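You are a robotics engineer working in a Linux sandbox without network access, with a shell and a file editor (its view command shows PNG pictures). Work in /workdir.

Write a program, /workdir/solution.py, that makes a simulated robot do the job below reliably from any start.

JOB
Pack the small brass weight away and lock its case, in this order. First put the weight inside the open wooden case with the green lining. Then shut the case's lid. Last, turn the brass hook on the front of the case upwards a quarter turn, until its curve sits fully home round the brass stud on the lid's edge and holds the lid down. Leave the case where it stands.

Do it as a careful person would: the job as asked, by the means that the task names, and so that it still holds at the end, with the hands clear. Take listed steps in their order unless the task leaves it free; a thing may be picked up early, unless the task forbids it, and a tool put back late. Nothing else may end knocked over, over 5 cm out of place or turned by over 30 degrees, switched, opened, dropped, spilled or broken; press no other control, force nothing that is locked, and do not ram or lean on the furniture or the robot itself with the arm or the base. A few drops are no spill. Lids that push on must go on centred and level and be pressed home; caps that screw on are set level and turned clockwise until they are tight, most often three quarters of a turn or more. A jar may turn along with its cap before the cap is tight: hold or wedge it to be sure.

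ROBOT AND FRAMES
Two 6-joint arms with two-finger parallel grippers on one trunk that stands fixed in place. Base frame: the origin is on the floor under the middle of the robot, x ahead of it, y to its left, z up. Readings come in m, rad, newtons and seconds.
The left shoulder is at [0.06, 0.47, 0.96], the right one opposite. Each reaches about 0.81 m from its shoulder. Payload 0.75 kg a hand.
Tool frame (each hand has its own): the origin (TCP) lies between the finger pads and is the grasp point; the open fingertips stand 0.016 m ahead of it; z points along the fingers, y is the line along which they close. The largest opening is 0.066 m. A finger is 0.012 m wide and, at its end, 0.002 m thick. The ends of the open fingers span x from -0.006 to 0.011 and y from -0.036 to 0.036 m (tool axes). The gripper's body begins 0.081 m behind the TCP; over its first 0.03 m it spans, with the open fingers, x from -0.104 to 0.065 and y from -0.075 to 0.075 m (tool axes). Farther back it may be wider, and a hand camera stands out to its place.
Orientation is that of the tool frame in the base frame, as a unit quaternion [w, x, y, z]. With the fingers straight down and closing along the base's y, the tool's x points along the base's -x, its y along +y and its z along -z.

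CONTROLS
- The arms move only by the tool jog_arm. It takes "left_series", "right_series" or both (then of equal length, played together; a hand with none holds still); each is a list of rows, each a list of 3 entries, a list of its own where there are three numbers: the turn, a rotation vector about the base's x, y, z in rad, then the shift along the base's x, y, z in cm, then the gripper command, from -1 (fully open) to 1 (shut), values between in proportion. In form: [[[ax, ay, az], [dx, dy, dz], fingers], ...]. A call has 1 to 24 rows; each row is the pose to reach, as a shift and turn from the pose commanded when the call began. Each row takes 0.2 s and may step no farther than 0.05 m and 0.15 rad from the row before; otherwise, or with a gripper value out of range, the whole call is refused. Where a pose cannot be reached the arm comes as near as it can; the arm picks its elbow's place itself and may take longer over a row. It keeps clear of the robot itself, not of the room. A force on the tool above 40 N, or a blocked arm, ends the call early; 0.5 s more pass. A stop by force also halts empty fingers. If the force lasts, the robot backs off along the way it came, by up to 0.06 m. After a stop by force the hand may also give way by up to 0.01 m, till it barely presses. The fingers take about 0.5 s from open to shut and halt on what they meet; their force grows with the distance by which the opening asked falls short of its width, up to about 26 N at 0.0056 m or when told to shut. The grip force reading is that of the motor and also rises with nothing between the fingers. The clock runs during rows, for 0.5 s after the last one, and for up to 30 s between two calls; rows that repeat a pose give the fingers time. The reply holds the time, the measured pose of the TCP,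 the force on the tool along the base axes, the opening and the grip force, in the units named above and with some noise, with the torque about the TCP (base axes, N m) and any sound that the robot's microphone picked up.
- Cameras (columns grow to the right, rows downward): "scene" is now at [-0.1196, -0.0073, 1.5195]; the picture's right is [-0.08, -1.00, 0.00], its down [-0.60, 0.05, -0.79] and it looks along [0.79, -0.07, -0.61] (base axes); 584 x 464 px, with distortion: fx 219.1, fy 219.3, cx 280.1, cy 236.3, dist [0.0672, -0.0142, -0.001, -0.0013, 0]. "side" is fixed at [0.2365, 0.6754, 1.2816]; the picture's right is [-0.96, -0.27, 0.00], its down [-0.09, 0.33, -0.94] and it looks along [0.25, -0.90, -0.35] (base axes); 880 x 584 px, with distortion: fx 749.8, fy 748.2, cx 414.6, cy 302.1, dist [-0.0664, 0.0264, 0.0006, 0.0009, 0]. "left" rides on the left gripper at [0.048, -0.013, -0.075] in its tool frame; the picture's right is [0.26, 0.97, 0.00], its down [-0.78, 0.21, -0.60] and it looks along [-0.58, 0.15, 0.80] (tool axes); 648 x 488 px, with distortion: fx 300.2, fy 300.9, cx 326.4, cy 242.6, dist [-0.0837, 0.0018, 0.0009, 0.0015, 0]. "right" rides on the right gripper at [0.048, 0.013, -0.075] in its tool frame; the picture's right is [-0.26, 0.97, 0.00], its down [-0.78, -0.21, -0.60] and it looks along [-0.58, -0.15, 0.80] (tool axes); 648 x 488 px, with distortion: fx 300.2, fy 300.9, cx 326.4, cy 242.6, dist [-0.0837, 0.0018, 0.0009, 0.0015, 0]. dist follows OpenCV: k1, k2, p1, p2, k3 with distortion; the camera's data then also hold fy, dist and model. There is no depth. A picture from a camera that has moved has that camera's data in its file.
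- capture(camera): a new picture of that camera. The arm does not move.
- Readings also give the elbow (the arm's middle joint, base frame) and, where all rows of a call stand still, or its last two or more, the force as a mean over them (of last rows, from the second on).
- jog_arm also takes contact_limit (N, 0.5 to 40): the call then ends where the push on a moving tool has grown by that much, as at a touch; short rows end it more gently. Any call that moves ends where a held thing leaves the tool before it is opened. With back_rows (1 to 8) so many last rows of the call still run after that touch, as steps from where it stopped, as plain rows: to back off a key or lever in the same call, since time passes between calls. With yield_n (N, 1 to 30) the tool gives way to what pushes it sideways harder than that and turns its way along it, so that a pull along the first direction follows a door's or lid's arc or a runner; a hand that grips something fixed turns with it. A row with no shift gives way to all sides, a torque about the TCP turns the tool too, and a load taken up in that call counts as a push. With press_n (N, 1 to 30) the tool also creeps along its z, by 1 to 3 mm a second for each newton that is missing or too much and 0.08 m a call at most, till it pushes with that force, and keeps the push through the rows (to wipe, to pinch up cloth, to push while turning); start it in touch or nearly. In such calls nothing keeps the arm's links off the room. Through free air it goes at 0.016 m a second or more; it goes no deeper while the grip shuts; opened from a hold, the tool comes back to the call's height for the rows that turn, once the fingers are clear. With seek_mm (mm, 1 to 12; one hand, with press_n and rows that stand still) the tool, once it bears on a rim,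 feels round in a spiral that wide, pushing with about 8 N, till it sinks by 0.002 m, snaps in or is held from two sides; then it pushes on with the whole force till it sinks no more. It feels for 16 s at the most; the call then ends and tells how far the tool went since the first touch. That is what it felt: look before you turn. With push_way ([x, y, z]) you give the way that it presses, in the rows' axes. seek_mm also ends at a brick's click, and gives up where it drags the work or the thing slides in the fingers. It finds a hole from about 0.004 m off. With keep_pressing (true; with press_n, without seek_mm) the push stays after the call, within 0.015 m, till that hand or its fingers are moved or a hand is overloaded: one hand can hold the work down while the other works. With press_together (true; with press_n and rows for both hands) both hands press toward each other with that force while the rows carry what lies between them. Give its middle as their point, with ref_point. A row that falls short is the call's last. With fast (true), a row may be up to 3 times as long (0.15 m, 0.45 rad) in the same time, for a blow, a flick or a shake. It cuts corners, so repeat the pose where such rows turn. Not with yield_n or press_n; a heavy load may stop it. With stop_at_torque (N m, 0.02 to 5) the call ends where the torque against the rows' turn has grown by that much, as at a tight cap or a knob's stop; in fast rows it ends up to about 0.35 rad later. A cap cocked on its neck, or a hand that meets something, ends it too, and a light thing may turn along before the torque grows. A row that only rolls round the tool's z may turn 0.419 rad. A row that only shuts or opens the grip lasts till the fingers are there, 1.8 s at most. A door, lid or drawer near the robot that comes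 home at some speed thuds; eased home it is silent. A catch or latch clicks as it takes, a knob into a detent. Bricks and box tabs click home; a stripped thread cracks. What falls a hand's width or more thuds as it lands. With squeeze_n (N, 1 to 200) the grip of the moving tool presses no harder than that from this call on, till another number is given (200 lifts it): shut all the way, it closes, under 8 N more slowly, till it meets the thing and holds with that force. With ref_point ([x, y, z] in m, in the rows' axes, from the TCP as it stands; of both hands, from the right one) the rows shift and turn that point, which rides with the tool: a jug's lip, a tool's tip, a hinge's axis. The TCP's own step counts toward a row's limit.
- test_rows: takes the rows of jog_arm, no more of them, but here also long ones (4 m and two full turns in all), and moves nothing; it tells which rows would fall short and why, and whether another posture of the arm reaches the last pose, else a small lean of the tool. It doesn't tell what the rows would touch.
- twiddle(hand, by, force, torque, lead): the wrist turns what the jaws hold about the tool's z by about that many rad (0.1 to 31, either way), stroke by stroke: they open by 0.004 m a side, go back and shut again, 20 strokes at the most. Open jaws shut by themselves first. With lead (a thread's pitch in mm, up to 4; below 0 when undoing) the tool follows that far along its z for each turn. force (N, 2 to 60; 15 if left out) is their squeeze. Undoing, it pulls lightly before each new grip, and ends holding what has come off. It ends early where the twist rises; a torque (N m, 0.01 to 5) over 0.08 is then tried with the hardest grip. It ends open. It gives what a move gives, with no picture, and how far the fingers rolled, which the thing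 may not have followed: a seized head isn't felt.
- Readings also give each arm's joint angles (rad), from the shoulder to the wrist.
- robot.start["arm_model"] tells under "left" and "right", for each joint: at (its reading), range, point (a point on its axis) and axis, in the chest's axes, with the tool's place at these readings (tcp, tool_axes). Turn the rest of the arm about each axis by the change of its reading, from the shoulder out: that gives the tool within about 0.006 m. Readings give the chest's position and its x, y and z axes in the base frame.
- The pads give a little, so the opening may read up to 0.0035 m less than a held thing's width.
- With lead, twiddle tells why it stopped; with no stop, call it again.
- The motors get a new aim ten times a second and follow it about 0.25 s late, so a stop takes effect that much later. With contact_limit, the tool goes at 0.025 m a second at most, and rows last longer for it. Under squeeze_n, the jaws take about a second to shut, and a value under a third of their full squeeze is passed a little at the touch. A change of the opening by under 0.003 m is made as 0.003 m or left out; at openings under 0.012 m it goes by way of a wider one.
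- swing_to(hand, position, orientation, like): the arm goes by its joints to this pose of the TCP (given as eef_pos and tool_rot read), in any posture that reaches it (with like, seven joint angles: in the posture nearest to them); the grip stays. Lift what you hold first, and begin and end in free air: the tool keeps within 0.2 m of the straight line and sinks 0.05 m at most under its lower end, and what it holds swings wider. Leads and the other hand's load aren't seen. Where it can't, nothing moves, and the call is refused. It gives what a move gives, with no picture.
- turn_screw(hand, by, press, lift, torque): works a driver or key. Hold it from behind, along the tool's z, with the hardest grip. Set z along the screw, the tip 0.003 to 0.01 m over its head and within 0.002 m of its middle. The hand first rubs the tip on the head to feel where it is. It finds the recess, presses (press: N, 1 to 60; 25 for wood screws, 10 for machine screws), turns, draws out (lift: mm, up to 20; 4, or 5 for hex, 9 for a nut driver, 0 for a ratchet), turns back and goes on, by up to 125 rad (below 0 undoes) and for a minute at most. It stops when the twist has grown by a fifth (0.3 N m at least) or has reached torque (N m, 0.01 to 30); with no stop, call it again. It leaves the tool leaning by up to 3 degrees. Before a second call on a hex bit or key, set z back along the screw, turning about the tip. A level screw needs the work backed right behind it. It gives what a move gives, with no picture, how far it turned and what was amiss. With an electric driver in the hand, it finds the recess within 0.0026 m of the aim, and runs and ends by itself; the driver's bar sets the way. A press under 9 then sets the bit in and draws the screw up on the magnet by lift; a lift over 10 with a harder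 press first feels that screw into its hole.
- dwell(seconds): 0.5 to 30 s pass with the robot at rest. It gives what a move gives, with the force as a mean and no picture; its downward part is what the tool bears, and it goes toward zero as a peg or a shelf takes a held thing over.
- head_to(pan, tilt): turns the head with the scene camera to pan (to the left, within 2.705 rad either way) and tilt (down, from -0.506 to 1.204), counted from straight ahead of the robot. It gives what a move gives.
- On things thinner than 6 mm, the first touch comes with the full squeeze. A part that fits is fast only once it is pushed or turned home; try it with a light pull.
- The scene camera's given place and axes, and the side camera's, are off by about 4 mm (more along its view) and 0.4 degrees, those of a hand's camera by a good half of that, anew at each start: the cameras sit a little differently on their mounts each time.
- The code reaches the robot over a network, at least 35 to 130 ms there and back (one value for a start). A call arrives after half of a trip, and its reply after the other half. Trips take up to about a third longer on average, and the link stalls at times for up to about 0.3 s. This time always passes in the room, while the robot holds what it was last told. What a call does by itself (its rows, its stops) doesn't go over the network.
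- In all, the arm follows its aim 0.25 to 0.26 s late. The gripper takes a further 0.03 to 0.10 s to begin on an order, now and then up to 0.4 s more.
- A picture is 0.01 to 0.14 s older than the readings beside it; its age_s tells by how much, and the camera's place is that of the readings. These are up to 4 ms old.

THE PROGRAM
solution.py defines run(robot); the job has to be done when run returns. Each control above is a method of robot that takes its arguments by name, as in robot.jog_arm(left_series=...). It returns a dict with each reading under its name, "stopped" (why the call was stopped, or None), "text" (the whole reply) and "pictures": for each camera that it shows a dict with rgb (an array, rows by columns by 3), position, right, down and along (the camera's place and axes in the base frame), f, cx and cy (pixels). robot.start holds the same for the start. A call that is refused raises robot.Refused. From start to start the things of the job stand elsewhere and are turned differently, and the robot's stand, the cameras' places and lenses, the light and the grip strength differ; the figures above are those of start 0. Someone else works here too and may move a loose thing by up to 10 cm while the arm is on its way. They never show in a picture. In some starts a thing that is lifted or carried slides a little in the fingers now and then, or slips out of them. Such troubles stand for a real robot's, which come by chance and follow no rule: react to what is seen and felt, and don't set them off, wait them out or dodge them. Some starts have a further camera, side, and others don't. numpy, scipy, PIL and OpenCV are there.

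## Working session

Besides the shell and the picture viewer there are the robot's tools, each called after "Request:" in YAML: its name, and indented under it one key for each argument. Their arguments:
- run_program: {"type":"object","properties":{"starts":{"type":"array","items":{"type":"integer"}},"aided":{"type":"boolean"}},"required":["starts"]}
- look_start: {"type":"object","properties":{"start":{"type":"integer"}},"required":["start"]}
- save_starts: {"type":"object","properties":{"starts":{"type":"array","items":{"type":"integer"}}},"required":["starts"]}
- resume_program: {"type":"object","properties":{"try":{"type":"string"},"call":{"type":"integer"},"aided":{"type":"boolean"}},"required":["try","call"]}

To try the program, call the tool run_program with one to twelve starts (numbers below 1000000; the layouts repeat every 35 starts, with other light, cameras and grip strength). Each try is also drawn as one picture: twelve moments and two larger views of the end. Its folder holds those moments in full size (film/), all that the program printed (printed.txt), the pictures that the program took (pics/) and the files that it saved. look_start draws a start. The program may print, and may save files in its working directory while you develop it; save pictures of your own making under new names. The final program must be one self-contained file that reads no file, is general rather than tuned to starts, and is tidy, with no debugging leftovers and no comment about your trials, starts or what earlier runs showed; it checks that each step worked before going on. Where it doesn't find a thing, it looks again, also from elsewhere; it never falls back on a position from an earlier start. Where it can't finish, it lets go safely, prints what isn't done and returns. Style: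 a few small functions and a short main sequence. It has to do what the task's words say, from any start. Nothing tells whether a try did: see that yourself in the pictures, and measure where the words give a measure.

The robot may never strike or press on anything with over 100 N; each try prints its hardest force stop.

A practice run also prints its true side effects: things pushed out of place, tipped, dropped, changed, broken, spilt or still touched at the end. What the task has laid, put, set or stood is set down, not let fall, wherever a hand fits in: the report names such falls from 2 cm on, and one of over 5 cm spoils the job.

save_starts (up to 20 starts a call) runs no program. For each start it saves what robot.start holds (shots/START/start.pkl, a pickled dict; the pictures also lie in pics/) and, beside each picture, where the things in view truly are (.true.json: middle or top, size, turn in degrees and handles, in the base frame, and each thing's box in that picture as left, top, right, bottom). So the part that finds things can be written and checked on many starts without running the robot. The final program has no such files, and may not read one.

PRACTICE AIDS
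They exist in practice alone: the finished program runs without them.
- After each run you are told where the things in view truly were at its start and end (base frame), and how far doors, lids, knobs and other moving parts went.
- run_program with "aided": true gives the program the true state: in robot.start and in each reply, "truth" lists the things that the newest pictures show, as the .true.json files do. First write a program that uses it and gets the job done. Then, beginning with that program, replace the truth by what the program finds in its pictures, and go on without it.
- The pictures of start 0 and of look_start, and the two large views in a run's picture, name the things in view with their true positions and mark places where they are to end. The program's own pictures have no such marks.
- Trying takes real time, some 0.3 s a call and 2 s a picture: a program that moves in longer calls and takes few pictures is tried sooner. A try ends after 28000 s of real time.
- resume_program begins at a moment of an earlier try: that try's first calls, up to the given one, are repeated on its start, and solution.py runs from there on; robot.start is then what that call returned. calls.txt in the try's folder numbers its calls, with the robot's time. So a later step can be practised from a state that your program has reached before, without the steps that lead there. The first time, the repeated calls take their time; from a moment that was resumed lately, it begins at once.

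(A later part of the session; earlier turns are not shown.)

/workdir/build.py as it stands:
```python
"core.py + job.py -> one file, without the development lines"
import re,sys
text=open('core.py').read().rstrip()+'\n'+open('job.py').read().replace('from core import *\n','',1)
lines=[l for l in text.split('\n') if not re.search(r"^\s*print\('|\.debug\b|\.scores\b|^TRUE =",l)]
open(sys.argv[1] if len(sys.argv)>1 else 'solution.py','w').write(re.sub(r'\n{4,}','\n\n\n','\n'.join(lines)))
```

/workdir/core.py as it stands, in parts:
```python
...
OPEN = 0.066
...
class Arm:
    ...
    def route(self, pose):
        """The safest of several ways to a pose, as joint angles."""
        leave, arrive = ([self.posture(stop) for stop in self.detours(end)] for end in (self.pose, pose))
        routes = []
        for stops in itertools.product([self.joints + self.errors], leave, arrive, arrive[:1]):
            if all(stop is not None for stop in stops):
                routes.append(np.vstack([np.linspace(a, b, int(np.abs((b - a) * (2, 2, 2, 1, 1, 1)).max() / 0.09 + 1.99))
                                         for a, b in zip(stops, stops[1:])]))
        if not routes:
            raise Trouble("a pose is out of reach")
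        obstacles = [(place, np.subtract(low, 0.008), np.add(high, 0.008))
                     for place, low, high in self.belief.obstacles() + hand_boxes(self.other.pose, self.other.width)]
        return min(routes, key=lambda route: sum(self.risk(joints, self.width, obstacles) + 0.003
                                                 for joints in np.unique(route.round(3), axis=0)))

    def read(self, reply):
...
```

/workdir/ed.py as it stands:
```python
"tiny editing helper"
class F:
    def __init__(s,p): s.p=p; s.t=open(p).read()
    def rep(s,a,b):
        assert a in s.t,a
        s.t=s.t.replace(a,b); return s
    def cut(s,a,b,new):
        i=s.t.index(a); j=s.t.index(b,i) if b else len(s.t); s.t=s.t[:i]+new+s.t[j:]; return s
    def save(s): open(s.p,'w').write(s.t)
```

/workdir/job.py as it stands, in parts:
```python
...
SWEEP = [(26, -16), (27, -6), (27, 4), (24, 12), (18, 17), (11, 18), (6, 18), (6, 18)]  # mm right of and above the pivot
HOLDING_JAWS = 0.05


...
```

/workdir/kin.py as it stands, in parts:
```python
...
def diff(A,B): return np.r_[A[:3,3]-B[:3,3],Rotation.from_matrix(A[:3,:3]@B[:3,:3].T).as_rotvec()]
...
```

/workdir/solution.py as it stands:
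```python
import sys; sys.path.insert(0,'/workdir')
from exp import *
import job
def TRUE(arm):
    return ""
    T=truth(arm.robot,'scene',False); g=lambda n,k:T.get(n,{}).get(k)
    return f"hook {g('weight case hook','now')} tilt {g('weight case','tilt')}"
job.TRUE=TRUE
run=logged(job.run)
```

View /workdir/runs/024_start124/film.png

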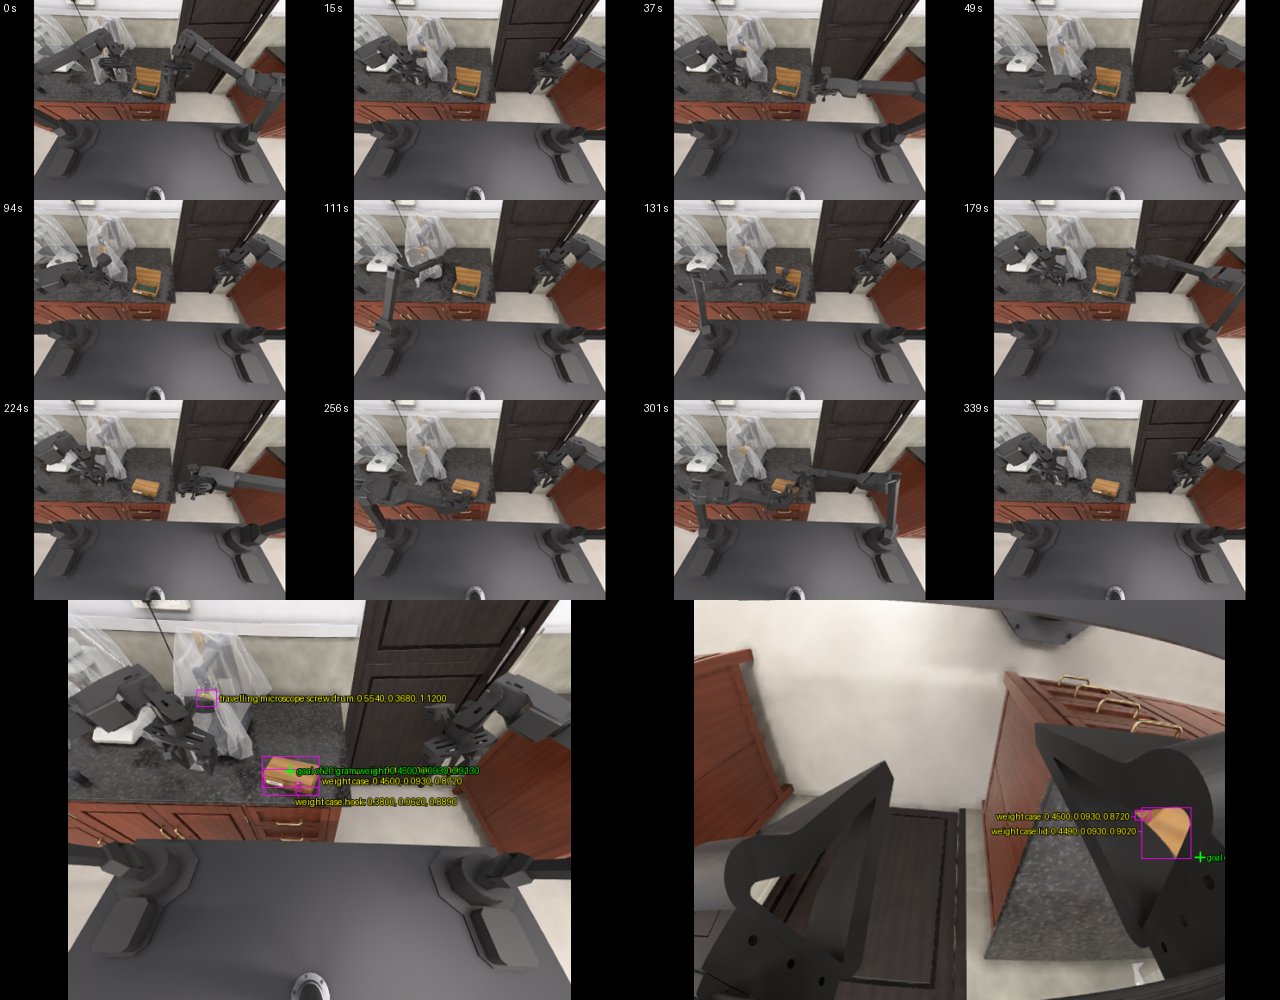

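```bash
cd /workdir && python3 build.py && cp solution.py good_024.py && wc -l solution.py && python3 -m py_compile solution.py && (python3 -m pyflakes solution.py 2>&1 | head) ; grep -n "print(\|open(\|debug\|truth\|TRUE\|import " solution.py; echo; awk 'length>120{print FILENAME": "FNR": "length}' solution.py; echo; grep -n "#" solution.py | grep -v -- "-----"; python3 - <<'E'
import ast,re,collections
src=open('/workdir/solution.py').read(); t=ast.parse(src)
names=collections.Counter(re.findall(r'[A-Za-z_]\w*',src))
defs=[n.name for n in ast.walk(t) if isinstance(n,(ast.FunctionDef,ast.ClassDef))]
defs+=[x.id for n in t.body if isinstance(n,ast.Assign) for tg in n.targets for x in ast.walk(tg) if isinstance(x,ast.Name)]
print('unused',[d for d in defs if names[d]<2])
attrs={n.attr for n in ast.walk(t) if isinstance(n,ast.Attribute) and isinstance(n.ctx,ast.Store)}
loads={n.attr for n in ast.walk(t) if isinstance(n,ast.Attribute) and isinstance(n.ctx,ast.Load)}
print('attrs never read',attrs-loads)
for f in ast.walk(t):
    if isinstance(f,ast.FunctionDef):
        st={n.id for n in ast.walk(f) if isinstance(n,ast.Name) and isinstance(n.ctx,ast.Store)}|{a.arg for a in f.args.args}
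        ld={n.id for n in ast.walk(f) if isinstance(n,ast.Name) and isinstance(n.ctx,ast.Load)}
        u=st-ld-{'_','self'}
        if u: print(f.name,u)
print(sorted([(f.end_lineno-f.lineno+1,f.name) for f in ast.walk(t) if isinstance(f,ast.FunctionDef)])[-6:])
E
```

```text
1104 solution.py
python3.13: No module named pyflakes
2:import itertools
4:import cv2
5:import numpy as np
6:from scipy.ndimage import gaussian_filter1d, map_coordinates
7:from scipy.optimize import differential_evolution
8:from scipy.spatial.transform import Rotation
1092:            print(f"{step.__name__}: {trouble}")
1104:    print("Not done: " + ", ".join(step.__name__ for step in to_do) if to_do else "Done.")

solution.py: 506: 121
solution.py: 980: 121

94:# Case axes: origin under its middle, x towards the hinge, y to the left, z up.
101:# The boxes as they look (rounded edges make them a little small): low, high, wooden, on the lid.
110:SEAM = (np.array([-54.7, -99.9, 40]) * MM, np.array([54.7, 99.9, 48]) * MM, True, False)  # under the shut lid
112:# Brass fittings on the case (hook, hinges) and on the lid (tab and stud), generously.
116:# The weight about the middle of its body, and the faces of the open hook and of the stud about the pivot.
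122:# One finger in the tool's axes, y counted from its pad, and the rest of the hand.
378:STICTION = np.array([0.003, 0.018, 0.006, 0.003, 0.004, 0.001])  # rad by which a joint trails its aim
379:STRETCHED = 0.85  # rad of the elbow
648:SEARCH_FROM = (0.5, 0, 0.85)  # straight ahead at the counter's height
650:# Poses in front of the case for the left hand (the right one mirrors them): place in mm, heading, tilt.
818:RELAY = (-0.11, 0.04)  # where the weight is left for the other hand if no hand can take it all the way
979:SHOVEL = np.array([0, OPEN / 2, 0.016])  # the corner of the lower finger's pad that lifts the hook
980:SWEEP = [(26, -16), (27, -6), (27, 4), (24, 12), (18, 17), (11, 18), (6, 18), (6, 18)]  # mm right of and above the pivot
unused ['run', 'HOLDING_JAWS']
attrs never read set()
[(20, 'shut_lid'), (21, 'transfer_weight'), (23, 'gauge_mount'), (24, 'plan_transfer'), (25, 'spot_weight'), (36, 'fit')]
```

```bash
cd /workdir && python3 - <<'E'
from ed import F
F('job.py').rep('HOLDING_JAWS = 0.05\n','').rep('''SHOVEL = np.array([0, OPEN / 2, 0.016])  # the corner of the lower finger's pad that lifts the hook
SWEEP = [(26, -16), (27, -6), (27, 4), (24, 12), (18, 17), (11, 18), (6, 18), (6, 18)]  # mm right of and above the pivot
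''','''# The corner of the lower finger's pad that lifts the hook, and its path in mm right of and above the pivot.
SHOVEL = np.array([0, OPEN / 2, 0.016])
SWEEP = [(26, -16), (27, -6), (27, 4), (24, 12), (18, 17), (11, 18), (6, 18), (6, 18)]
''').save()
F('core.py').rep('''                routes.append(np.vstack([np.linspace(a, b, int(np.abs((b - a) * (2, 2, 2, 1, 1, 1)).max() / 0.09 + 1.99))
                                         for a, b in zip(stops, stops[1:])]))
''','''                counts = np.abs(np.diff(stops, axis=0) * (2, 2, 2, 1, 1, 1)).max(1) / 0.09 + 1.99
                routes.append(np.vstack([np.linspace(a, b, int(n)) for a, b, n in zip(stops, stops[1:], counts)]))
''').save()
E
python3 build.py && python3 -m py_compile solution.py && awk 'length>120{print FILENAME": "FNR": "length}' solution.py; diff good_024.py solution.py; cp solution.py good_024.py; md5sum solution.py
```

```text
506,507c506,507
<                 routes.append(np.vstack([np.linspace(a, b, int(np.abs((b - a) * (2, 2, 2, 1, 1, 1)).max() / 0.09 + 1.99))
<                                          for a, b in zip(stops, stops[1:])]))
---
>                 counts = np.abs(np.diff(stops, axis=0) * (2, 2, 2, 1, 1, 1)).max(1) / 0.09 + 1.99
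>                 routes.append(np.vstack([np.linspace(a, b, int(n)) for a, b, n in zip(stops, stops[1:], counts)]))
979,981c979,981
< SHOVEL = np.array([0, OPEN / 2, 0.016])  # the corner of the lower finger's pad that lifts the hook
< SWEEP = [(26, -16), (27, -6), (27, 4), (24, 12), (18, 17), (11, 18), (6, 18), (6, 18)]  # mm right of and above the pivot
< HOLDING_JAWS = 0.05
---
> # The corner of the lower finger's pad that lifts the hook, and its path in mm right of and above the pivot.
> SHOVEL = np.array([0, OPEN / 2, 0.016])
> SWEEP = [(26, -16), (27, -6), (27, 4), (24, 12), (18, 17), (11, 18), (6, 18), (6, 18)]
5e8a90ff4e30db98917fd9029f67a120  solution.py
```

Request:
run_program:
  starts: [210,211,212,213,214,215,216,217,218,219,220,221]

```text
start 210: the program ran to its end; ended at 279 s after 113 calls; force stops 0; side effects: none; picture: runs/025_start210/film.png
truly, at the start (base frame, m): 20 gram weight middle [0.466, 0.151, 0.86], turned 46.0 degrees; weight case middle [0.55, 0.05, 0.872], turned -90.0 degrees; weight case lid middle [0.622, 0.05, 0.947], turned to 100.0 degrees (shut 0.0, open 100.0); weight case hook middle [0.491, -0.008, 0.873], turned to 90.0 degrees (shut 0.0, open 90.0); travelling microscope screw drum middle [0.554, 0.368, 1.12], turned to 0.0 degrees (shut 0.0, open 3600.0)
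truly, at the end (base frame, m): 20 gram weight middle [0.563, 0.084, 0.868], turned 43.0 degrees; weight case middle [0.553, 0.054, 0.872], turned -91.0 degrees; weight case lid middle [0.553, 0.054, 0.902], turned to -0.0 degrees (shut 0.0, open 100.0); weight case hook middle [0.494, 0.007, 0.889], turned to 0.0 degrees (shut 0.0, open 90.0); travelling microscope screw drum middle [0.554, 0.368, 1.12], turned to 0.0 degrees (shut 0.0, open 3600.0)
truly, parts that move: weight case lid turns from 0 (shut) to 100 (open) degrees: 100 at the start, -0 to 100 on the way, -0 at the end; weight case hook turns from 0 (shut) to 90 (open) degrees: 90 at the start, -0 to 90 on the way, 0 at the end; travelling microscope screw drum turns from 0 (shut) to 3600 (open) degrees: 0 at the start, 0 to 0 on the way, 0 at the end; microscope bench third top drawer slides from 0 (shut) to 370 (open) mm: 0 at the start, 0 to 0 on the way, 0 at the end; microscope bench third upper drawer slides from 0 (shut) to 370 (open) mm: 0 at the start, 0 to 0 on the way, 0 at the end; travelling microscope carriage slides from 0 (shut) to 50 (open) mm: 0 at the start, 0 to 0 on the way, 0 at the end
Done.

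start 211: the program ran to its end; ended at 285 s after 114 calls; force stops 0; side effects: none; picture: runs/025_start211/film.png
truly, at the start (base frame, m): 20 gram weight middle [0.591, 0.242, 0.86], turned -119.0 degrees; weight case middle [0.55, 0.1, 0.872], turned -90.0 degrees; weight case lid middle [0.622, 0.1, 0.947], turned to 100.0 degrees (shut 0.0, open 100.0); weight case hook middle [0.491, 0.042, 0.873], turned to 90.0 degrees (shut 0.0, open 90.0); travelling microscope screw drum middle [0.554, 0.418, 1.12], turned to 0.0 degrees (shut 0.0, open 3600.0)
truly, at the end (base frame, m): 20 gram weight middle [0.564, 0.107, 0.868], turned -108.0 degrees; weight case middle [0.554, 0.102, 0.872], turned -91.0 degrees; weight case lid middle [0.554, 0.102, 0.902], turned to -0.0 degrees (shut 0.0, open 100.0); weight case hook middle [0.495, 0.055, 0.889], turned to 0.0 degrees (shut 0.0, open 90.0); travelling microscope screw drum middle [0.554, 0.418, 1.12], turned to 0.0 degrees (shut 0.0, open 3600.0)
truly, parts that move: weight case lid turns from 0 (shut) to 100 (open) degrees: 100 at the start, -0 to 100 on the way, -0 at the end; weight case hook turns from 0 (shut) to 90 (open) degrees: 90 at the start, -0 to 90 on the way, 0 at the end; travelling microscope screw drum turns from 0 (shut) to 3600 (open) degrees: 0 at the start, 0 to 0 on the way, 0 at the end; microscope bench third top drawer slides from 0 (shut) to 370 (open) mm: 0 at the start, 0 to 0 on the way, 0 at the end; microscope bench third upper drawer slides from 0 (shut) to 370 (open) mm: 0 at the start, 0 to 0 on the way, 0 at the end; travelling microscope carriage slides from 0 (shut) to 50 (open) mm: 0 at the start, 0 to 0 on the way, 0 at the end
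Done.

start 212: the program ran to its end; ended at 286 s after 118 calls; force stops 0; side effects: none; picture: runs/025_start212/film.png
truly, at the start (base frame, m): 20 gram weight middle [0.433, 0.162, 0.86], turned -112.0 degrees; weight case middle [0.508, -0.004, 0.872], turned -78.0 degrees; weight case lid middle [0.579, 0.01, 0.947], turned to 100.0 degrees (shut 0.0, open 100.0); weight case hook middle [0.462, -0.073, 0.873], turned to 90.0 degrees (shut 0.0, open 90.0); travelling microscope screw drum middle [0.554, 0.368, 1.12], turned to 0.0 degrees (shut 0.0, open 3600.0)
truly, at the end (base frame, m): 20 gram weight middle [0.519, 0.026, 0.868], turned -109.0 degrees; weight case middle [0.512, -0.001, 0.872], turned -78.0 degrees; weight case lid middle [0.512, -0.001, 0.902], turned to -0.0 degrees (shut 0.0, open 100.0); weight case hook middle [0.465, -0.06, 0.889], turned to 0.0 degrees (shut 0.0, open 90.0); travelling microscope screw drum middle [0.554, 0.368, 1.12], turned to 0.0 degrees (shut 0.0, open 3600.0)
truly, parts that move: weight case lid turns from 0 (shut) to 100 (open) degrees: 100 at the start, -0 to 100 on the way, -0 at the end; weight case hook turns from 0 (shut) to 90 (open) degrees: 90 at the start, -0 to 90 on the way, 0 at the end; travelling microscope screw drum turns from 0 (shut) to 3600 (open) degrees: 0 at the start, 0 to 0 on the way, 0 at the end; microscope bench third top drawer slides from 0 (shut) to 370 (open) mm: 0 at the start, 0 to 0 on the way, 0 at the end; microscope bench third upper drawer slides from 0 (shut) to 370 (open) mm: 0 at the start, 0 to 0 on the way, 0 at the end
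Done.

start 213: the program ran to its end; ended at 338 s after 141 calls; force stops 0; side effects: none; picture: runs/025_start213/film.png
truly, at the start (base frame, m): 20 gram weight middle [0.488, 0.19, 0.86], turned -74.0 degrees; weight case middle [0.6, -0.075, 0.872], turned -86.0 degrees; weight case lid middle [0.672, -0.07, 0.947], turned to 100.0 degrees (shut 0.0, open 100.0); weight case hook middle [0.546, -0.138, 0.873], turned to 90.0 degrees (shut 0.0, open 90.0); travelling microscope screw drum middle [0.554, 0.368, 1.12], turned to 0.0 degrees (shut 0.0, open 3600.0)
truly, at the end (base frame, m): 20 gram weight middle [0.613, -0.107, 0.868], turned -166.0 degrees; weight case middle [0.601, -0.074, 0.872], turned -86.0 degrees; weight case lid middle [0.601, -0.074, 0.902], turned to -0.0 degrees (shut 0.0, open 100.0); weight case hook middle [0.546, -0.127, 0.889], turned to 0.0 degrees (shut 0.0, open 90.0); travelling microscope screw drum middle [0.554, 0.368, 1.12], turned to 0.0 degrees (shut 0.0, open 3600.0)
truly, parts that move: weight case lid turns from 0 (shut) to 100 (open) degrees: 100 at the start, -0 to 100 on the way, -0 at the end; weight case hook turns from 0 (shut) to 90 (open) degrees: 90 at the start, -0 to 90 on the way, 0 at the end; travelling microscope screw drum turns from 0 (shut) to 3600 (open) degrees: 0 at the start, 0 to 0 on the way, 0 at the end; microscope bench third top drawer slides from 0 (shut) to 370 (open) mm: 0 at the start, 0 to 0 on the way, 0 at the end; microscope bench third upper drawer slides from 0 (shut) to 370 (open) mm: 0 at the start, 0 to 0 on the way, 0 at the end; travelling microscope carriage slides from 0 (shut) to 50 (open) mm: 0 at the start, 0 to 0 on the way, 0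 at the end
Done.

start 214: the program ran to its end; ended at 302 s after 114 calls; force stops 0; side effects: none; picture: runs/025_start214/film.png
truly, at the start (base frame, m): 20 gram weight middle [0.397, 0.107, 0.86], turned 169.0 degrees; weight case middle [0.57, 0.044, 0.872], turned -99.0 degrees; weight case lid middle [0.642, 0.033, 0.947], turned to 100.0 degrees (shut 0.0, open 100.0); weight case hook middle [0.503, -0.005, 0.873], turned to 90.0 degrees (shut 0.0, open 90.0); travelling microscope screw drum middle [0.554, 0.318, 1.12], turned to 0.0 degrees (shut 0.0, open 3600.0)
truly, at the end (base frame, m): 20 gram weight middle [0.585, 0.078, 0.868], turned 174.0 degrees; weight case middle [0.573, 0.047, 0.872], turned -100.0 degrees; weight case lid middle [0.573, 0.047, 0.902], turned to -0.0 degrees (shut 0.0, open 100.0); weight case hook middle [0.507, 0.009, 0.889], turned to 0.0 degrees (shut 0.0, open 90.0); travelling microscope screw drum middle [0.554, 0.318, 1.12], turned to 0.0 degrees (shut 0.0, open 3600.0)
truly, parts that move: weight case lid turns from 0 (shut) to 100 (open) degrees: 100 at the start, -0 to 100 on the way, -0 at the end; weight case hook turns from 0 (shut) to 90 (open) degrees: 90 at the start, -0 to 90 on the way, 0 at the end; travelling microscope screw drum turns from 0 (shut) to 3600 (open) degrees: 0 at the start, 0 to 0 on the way, 0 at the end; microscope bench third top drawer slides from 0 (shut) to 370 (open) mm: 0 at the start, 0 to 0 on the way, 0 at the end; microscope bench third upper drawer slides from 0 (shut) to 370 (open) mm: 0 at the start, 0 to 0 on the way, 0 at the end; travelling microscope carriage slides from 0 (shut) to 50 (open) mm: 0 at the start, 0 to 0 on the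 way, 0 at the end; travelling microscope zero button slides from 0 (shut) to 3 (open) mm: -0 at the start, -0 to -0 on the way, -0 at the end
Done.

start 215: the program ran to its end; ended at 287 s after 110 calls; force stops 0; side effects: none; picture: runs/025_start215/film.png
truly, at the start (base frame, m): 20 gram weight middle [0.396, 0.068, 0.86], turned 171.0 degrees; weight case middle [0.486, -0.033, 0.872], turned -82.0 degrees; weight case lid middle [0.558, -0.024, 0.947], turned to 100.0 degrees (shut 0.0, open 100.0); weight case hook middle [0.436, -0.099, 0.873], turned to 90.0 degrees (shut 0.0, open 90.0); travelling microscope screw drum middle [0.554, 0.318, 1.12], turned to 0.0 degrees (shut 0.0, open 3600.0)
truly, at the end (base frame, m): 20 gram weight middle [0.498, -0.031, 0.868], turned 141.0 degrees; weight case middle [0.489, -0.027, 0.872], turned -84.0 degrees; weight case lid middle [0.489, -0.027, 0.902], turned to -0.0 degrees (shut 0.0, open 100.0); weight case hook middle [0.436, -0.082, 0.889], turned to 0.0 degrees (shut 0.0, open 90.0); travelling microscope screw drum middle [0.554, 0.318, 1.12], turned to 0.0 degrees (shut 0.0, open 3600.0)
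truly, parts that move: weight case lid turns from 0 (shut) to 100 (open) degrees: 100 at the start, -0 to 100 on the way, -0 at the end; weight case hook turns from 0 (shut) to 90 (open) degrees: 90 at the start, -0 to 90 on the way, 0 at the end; travelling microscope screw drum turns from 0 (shut) to 3600 (open) degrees: 0 at the start, 0 to 0 on the way, 0 at the end; microscope bench third top drawer slides from 0 (shut) to 370 (open) mm: 0 at the start, 0 to 0 on the way, 0 at the end; microscope bench third upper drawer slides from 0 (shut) to 370 (open) mm: 0 at the start, 0 to 0 on the way, 0 at the end
Done.

start 216: the program ran to its end; ended at 282 s after 111 calls; force stops 0; side effects: none; picture: runs/025_start216/film.png
truly, at the start (base frame, m): 20 gram weight middle [0.458, 0.19, 0.86], turned -100.0 degrees; weight case middle [0.56, -0.001, 0.872], turned -84.0 degrees; weight case lid middle [0.632, 0.007, 0.947], turned to 100.0 degrees (shut 0.0, open 100.0); weight case hook middle [0.508, -0.066, 0.873], turned to 90.0 degrees (shut 0.0, open 90.0); travelling microscope screw drum middle [0.554, 0.368, 1.12], turned to 0.0 degrees (shut 0.0, open 3600.0)
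truly, at the end (base frame, m): 20 gram weight middle [0.561, 0.038, 0.868], turned -111.0 degrees; weight case middle [0.563, 0.007, 0.872], turned -83.0 degrees; weight case lid middle [0.563, 0.007, 0.902], turned to -0.0 degrees (shut 0.0, open 100.0); weight case hook middle [0.511, -0.049, 0.889], turned to 0.0 degrees (shut 0.0, open 90.0); travelling microscope screw drum middle [0.554, 0.368, 1.12], turned to 0.0 degrees (shut 0.0, open 3600.0)
truly, parts that move: weight case lid turns from 0 (shut) to 100 (open) degrees: 100 at the start, -0 to 100 on the way, -0 at the end; weight case hook turns from 0 (shut) to 90 (open) degrees: 90 at the start, -0 to 90 on the way, 0 at the end; travelling microscope screw drum turns from 0 (shut) to 3600 (open) degrees: 0 at the start, 0 to 0 on the way, 0 at the end; microscope bench third top drawer slides from 0 (shut) to 370 (open) mm: 0 at the start, 0 to 0 on the way, 0 at the end; microscope bench third upper drawer slides from 0 (shut) to 370 (open) mm: 0 at the start, 0 to 0 on the way, 0 at the end; travelling microscope carriage slides from 0 (shut) to 50 (open) mm: 0 at the start, 0 to 0 on the way, 0 at the end
Done.

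start 217: the program ran to its end; ended at 354 s after 131 calls; force stops 0; side effects: none; picture: runs/025_start217/film.png
truly, at the start (base frame, m): 20 gram weight middle [0.445, 0.231, 0.86], turned -179.0 degrees; weight case middle [0.566, 0.093, 0.872], turned -101.0 degrees; weight case lid middle [0.637, 0.079, 0.947], turned to 100.0 degrees (shut 0.0, open 100.0); weight case hook middle [0.497, 0.047, 0.873], turned to 90.0 degrees (shut 0.0, open 90.0); travelling microscope screw drum middle [0.554, 0.418, 1.12], turned to 0.0 degrees (shut 0.0, open 3600.0)
truly, at the end (base frame, m): 20 gram weight middle [0.585, 0.096, 0.868], turned 167.0 degrees; weight case middle [0.571, 0.097, 0.872], turned -100.0 degrees; weight case lid middle [0.571, 0.097, 0.902], turned to -0.0 degrees (shut 0.0, open 100.0); weight case hook middle [0.505, 0.06, 0.889], turned to 0.0 degrees (shut 0.0, open 90.0); travelling microscope screw drum middle [0.554, 0.418, 1.12], turned to 0.0 degrees (shut 0.0, open 3600.0)
truly, parts that move: weight case lid turns from 0 (shut) to 100 (open) degrees: 100 at the start, -0 to 100 on the way, -0 at the end; weight case hook turns from 0 (shut) to 90 (open) degrees: 90 at the start, -0 to 90 on the way, 0 at the end; travelling microscope screw drum turns from 0 (shut) to 3600 (open) degrees: 0 at the start, 0 to 0 on the way, 0 at the end; microscope bench third top drawer slides from 0 (shut) to 370 (open) mm: 0 at the start, 0 to 0 on the way, 0 at the end; travelling microscope carriage slides from 0 (shut) to 50 (open) mm: 0 at the start, 0 to 0 on the way, 0 at the end; microscope bench third upper drawer slides from 0 (shut) to 370 (open) mm: 0 at the start, 0 to 0 on the way, 0 at the end
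Done.

start 218: the program ran to its end; ended at 277 s after 107 calls; force stops 0; side effects: none; picture: runs/025_start218/film.png
truly, at the start (base frame, m): 20 gram weight middle [0.436, 0.106, 0.86], turned -97.0 degrees; weight case middle [0.501, -0.113, 0.872], turned -84.0 degrees; weight case lid middle [0.573, -0.105, 0.947], turned to 100.0 degrees (shut 0.0, open 100.0); weight case hook middle [0.449, -0.177, 0.873], turned to 90.0 degrees (shut 0.0, open 90.0); travelling microscope screw drum middle [0.554, 0.318, 1.12], turned to 0.0 degrees (shut 0.0, open 3600.0)
truly, at the end (base frame, m): 20 gram weight middle [0.521, -0.094, 0.868], turned -148.0 degrees; weight case middle [0.502, -0.109, 0.872], turned -84.0 degrees; weight case lid middle [0.502, -0.109, 0.902], turned to -0.0 degrees (shut 0.0, open 100.0); weight case hook middle [0.449, -0.164, 0.889], turned to 0.0 degrees (shut 0.0, open 90.0); travelling microscope screw drum middle [0.554, 0.318, 1.12], turned to 0.0 degrees (shut 0.0, open 3600.0)
truly, parts that move: weight case lid turns from 0 (shut) to 100 (open) degrees: 100 at the start, -0 to 100 on the way, -0 at the end; weight case hook turns from 0 (shut) to 90 (open) degrees: 90 at the start, -0 to 90 on the way, 0 at the end; travelling microscope screw drum turns from 0 (shut) to 3600 (open) degrees: 0 at the start, 0 to 0 on the way, 0 at the end; microscope bench third top drawer slides from 0 (shut) to 370 (open) mm: 0 at the start, 0 to 0 on the way, 0 at the end; microscope bench third upper drawer slides from 0 (shut) to 370 (open) mm: 0 at the start, 0 to 0 on the way, 0 at the end
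Done.

start 219: the program ran to its end; ended at 270 s after 105 calls; force stops 0; side effects: none; picture: runs/025_start219/film.png
truly, at the start (base frame, m): 20 gram weight middle [0.441, 0.056, 0.86], turned 72.0 degrees; weight case middle [0.494, -0.097, 0.872], turned -102.0 degrees; weight case lid middle [0.565, -0.112, 0.947], turned to 100.0 degrees (shut 0.0, open 100.0); weight case hook middle [0.425, -0.142, 0.873], turned to 90.0 degrees (shut 0.0, open 90.0); travelling microscope screw drum middle [0.554, 0.318, 1.12], turned to 0.0 degrees (shut 0.0, open 3600.0)
truly, at the end (base frame, m): 20 gram weight middle [0.507, -0.096, 0.868], turned 32.0 degrees; weight case middle [0.496, -0.094, 0.872], turned -102.0 degrees; weight case lid middle [0.496, -0.094, 0.902], turned to -0.0 degrees (shut 0.0, open 100.0); weight case hook middle [0.428, -0.129, 0.889], turned to 0.0 degrees (shut 0.0, open 90.0); travelling microscope screw drum middle [0.554, 0.318, 1.12], turned to 0.0 degrees (shut 0.0, open 3600.0)
truly, parts that move: weight case lid turns from 0 (shut) to 100 (open) degrees: 100 at the start, -0 to 100 on the way, -0 at the end; weight case hook turns from 0 (shut) to 90 (open) degrees: 90 at the start, -0 to 90 on the way, 0 at the end; travelling microscope screw drum turns from 0 (shut) to 3600 (open) degrees: 0 at the start, 0 to 0 on the way, 0 at the end; microscope bench third top drawer slides from 0 (shut) to 370 (open) mm: 0 at the start, 0 to 0 on the way, 0 at the end; microscope bench third upper drawer slides from 0 (shut) to 370 (open) mm: 0 at the start, 0 to 0 on the way, 0 at the end
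Done.

start 220: the program ran to its end; ended at 427 s after 158 calls; force stops 0; side effects: none; picture: runs/025_start220/film.png
truly, at the start (base frame, m): 20 gram weight middle [0.445, -0.014, 0.86], turned 53.0 degrees; weight case middle [0.624, -0.118, 0.872], turned -95.0 degrees; weight case lid middle [0.696, -0.125, 0.947], turned to 100.0 degrees (shut 0.0, open 100.0); weight case hook middle [0.56, -0.171, 0.873], turned to 90.0 degrees (shut 0.0, open 90.0); travelling microscope screw drum middle [0.554, 0.168, 1.12], turned to 0.0 degrees (shut 0.0, open 3600.0)
truly, at the end (base frame, m): 20 gram weight middle [0.634, -0.153, 0.868], turned -28.0 degrees; weight case middle [0.628, -0.117, 0.872], turned -94.0 degrees; weight case lid middle [0.628, -0.117, 0.902], turned to -0.0 degrees (shut 0.0, open 100.0); weight case hook middle [0.566, -0.162, 0.889], turned to 0.0 degrees (shut 0.0, open 90.0); travelling microscope screw drum middle [0.554, 0.168, 1.12], turned to 0.0 degrees (shut 0.0, open 3600.0)
truly, parts that move: weight case lid turns from 0 (shut) to 100 (open) degrees: 100 at the start, -0 to 100 on the way, -0 at the end; weight case hook turns from 0 (shut) to 90 (open) degrees: 90 at the start, -0 to 90 on the way, 0 at the end; travelling microscope screw drum turns from 0 (shut) to 3600 (open) degrees: 0 at the start, 0 to 0 on the way, 0 at the end; microscope bench third top drawer slides from 0 (shut) to 370 (open) mm: 0 at the start, 0 to 0 on the way, 0 at the end; microscope bench third upper drawer slides from 0 (shut) to 370 (open) mm: 0 at the start, 0 to 0 on the way, 0 at the end; travelling microscope carriage slides from 0 (shut) to 50 (open) mm: 0 at the start, 0 to 0 on the way,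 0 at the end
pack_weight: the weight is gone from its place
Done.

start 221: the program ran to its end; ended at 283 s after 110 calls; force stops 0; side effects: none; picture: runs/025_start221/film.png
truly, at the start (base frame, m): 20 gram weight middle [0.387, 0.081, 0.86], turned -38.0 degrees; weight case middle [0.476, -0.026, 0.872], turned -90.0 degrees; weight case lid middle [0.548, -0.026, 0.947], turned to 100.0 degrees (shut 0.0, open 100.0); weight case hook middle [0.418, -0.084, 0.873], turned to 90.0 degrees (shut 0.0, open 90.0); travelling microscope screw drum middle [0.554, 0.318, 1.12], turned to 0.0 degrees (shut 0.0, open 3600.0)
truly, at the end (base frame, m): 20 gram weight middle [0.489, -0.031, 0.868], turned -72.0 degrees; weight case middle [0.479, -0.025, 0.872], turned -89.0 degrees; weight case lid middle [0.479, -0.025, 0.902], turned to -0.0 degrees (shut 0.0, open 100.0); weight case hook middle [0.421, -0.074, 0.889], turned to 0.0 degrees (shut 0.0, open 90.0); travelling microscope screw drum middle [0.554, 0.318, 1.12], turned to 0.0 degrees (shut 0.0, open 3600.0)
truly, parts that move: weight case lid turns from 0 (shut) to 100 (open) degrees: 100 at the start, -0 to 100 on the way, -0 at the end; weight case hook turns from 0 (shut) to 90 (open) degrees: 90 at the start, -0 to 90 on the way, 0 at the end; travelling microscope screw drum turns from 0 (shut) to 3600 (open) degrees: 0 at the start, 0 to 0 on the way, 0 at the end; microscope bench third top drawer slides from 0 (shut) to 370 (open) mm: 0 at the start, 0 to 0 on the way, 0 at the end; microscope bench third upper drawer slides from 0 (shut) to 370 (open) mm: 0 at the start, 0 to 0 on the way, 0 at the end
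Done.
```

```bash
cd /workdir; cat m.py | head -20; ls runs/025_start220/pics | grep png | tr '\n' ' '; echo; cut -c1-110 runs/025_start220/calls.txt | sed -n 1,70p | grep -n -i "capture" | head -30; for r in runs/025_*; do ls $r/pics/*.png | tail -1; done
```

```text
import sys,cv2,numpy as np
# usage: m.py out cols width files...
out,cols,w=sys.argv[1],int(sys.argv[2]),int(sys.argv[3]); ims=[]
for f in sys.argv[4:]:
    im=cv2.imread(f)
    if 'left' in f.split('/')[-1] or 'right' in f.split('/')[-1]: im=im[::-1,::-1]
    im=cv2.resize(im,(w,int(w*.753)),interpolation=cv2.INTER_AREA if w<im.shape[1] else cv2.INTER_CUBIC)
    cv2.putText(im,'/'.join(f.split('/')[-3:]).replace('pics/','').replace('.png',''),(5,15),0,0.45,(0,255,255),1); ims.append(im)
while len(ims)%cols: ims.append(ims[0]*0)
cv2.imwrite(out,np.vstack([np.hstack(ims[i:i+cols]) for i in range(0,len(ims),cols)]))
000_left.png 000_right.png 000_scene.png 000_side.png 008_scene.png 011_right.png 014_right.png 016_right.png 021_left.png 024_left.png 028_left.png 032_left.png 036_left.png 044_right.png 050_scene.png 052_right.png 055_right.png 057_right.png 061_left.png 064_left.png 068_left.png 071_left.png 075_left.png 082_right.png 089_right.png 098_right.png 112_right.png 117_right.png 123_right.png 137_right.png 141_right.png 143_right.png 158_right.png 162_right.png 178_right.png 183_right.png 
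6:6 17.6 s capture
8:8 24.2 s capture
10:10 29.7 s capture
12:12 33.6 s capture
15:15 47.8 s capture
17:17 53.2 s capture
20:20 62.6 s capture
23:23 71.9 s capture
26:26 81.1 s capture
32:32 120.0 s capture
37:37 131.5 s capture
39:39 137.5 s capture
41:41 142.8 s capture
43:43 147.0 s capture
46:46 160.1 s capture
48:48 165.0 s capture
51:51 174.1 s capture
54:54 183.1 s capture
57:57 192.3 s capture
63:63 234.3 s capture
69:69 241.0 s capture
runs/025_start210/pics/133_right.png
runs/025_start211/pics/134_right.png
runs/025_start212/pics/139_right.png
runs/025_start213/pics/164_right.png
runs/025_start214/pics/135_right.png
runs/025_start215/pics/130_right.png
runs/025_start216/pics/132_right.png
runs/025_start217/pics/154_left.png
runs/025_start218/pics/125_right.png
runs/025_start219/pics/123_right.png
runs/025_start220/pics/183_right.png
runs/025_start221/pics/129_right.png
```

```bash
cd /workdir && P=runs/025_start220/pics && python3 m.py v/a.png 3 480 $P/021_left.png $P/036_left.png $P/044_right.png $P/061_left.png $P/075_left.png $P/082_right.png && python3 m.py v/b.png 4 380 $(for r in runs/025_*; do ls $r/pics/*.png | tail -1; done)
```

```text
(no output)
```

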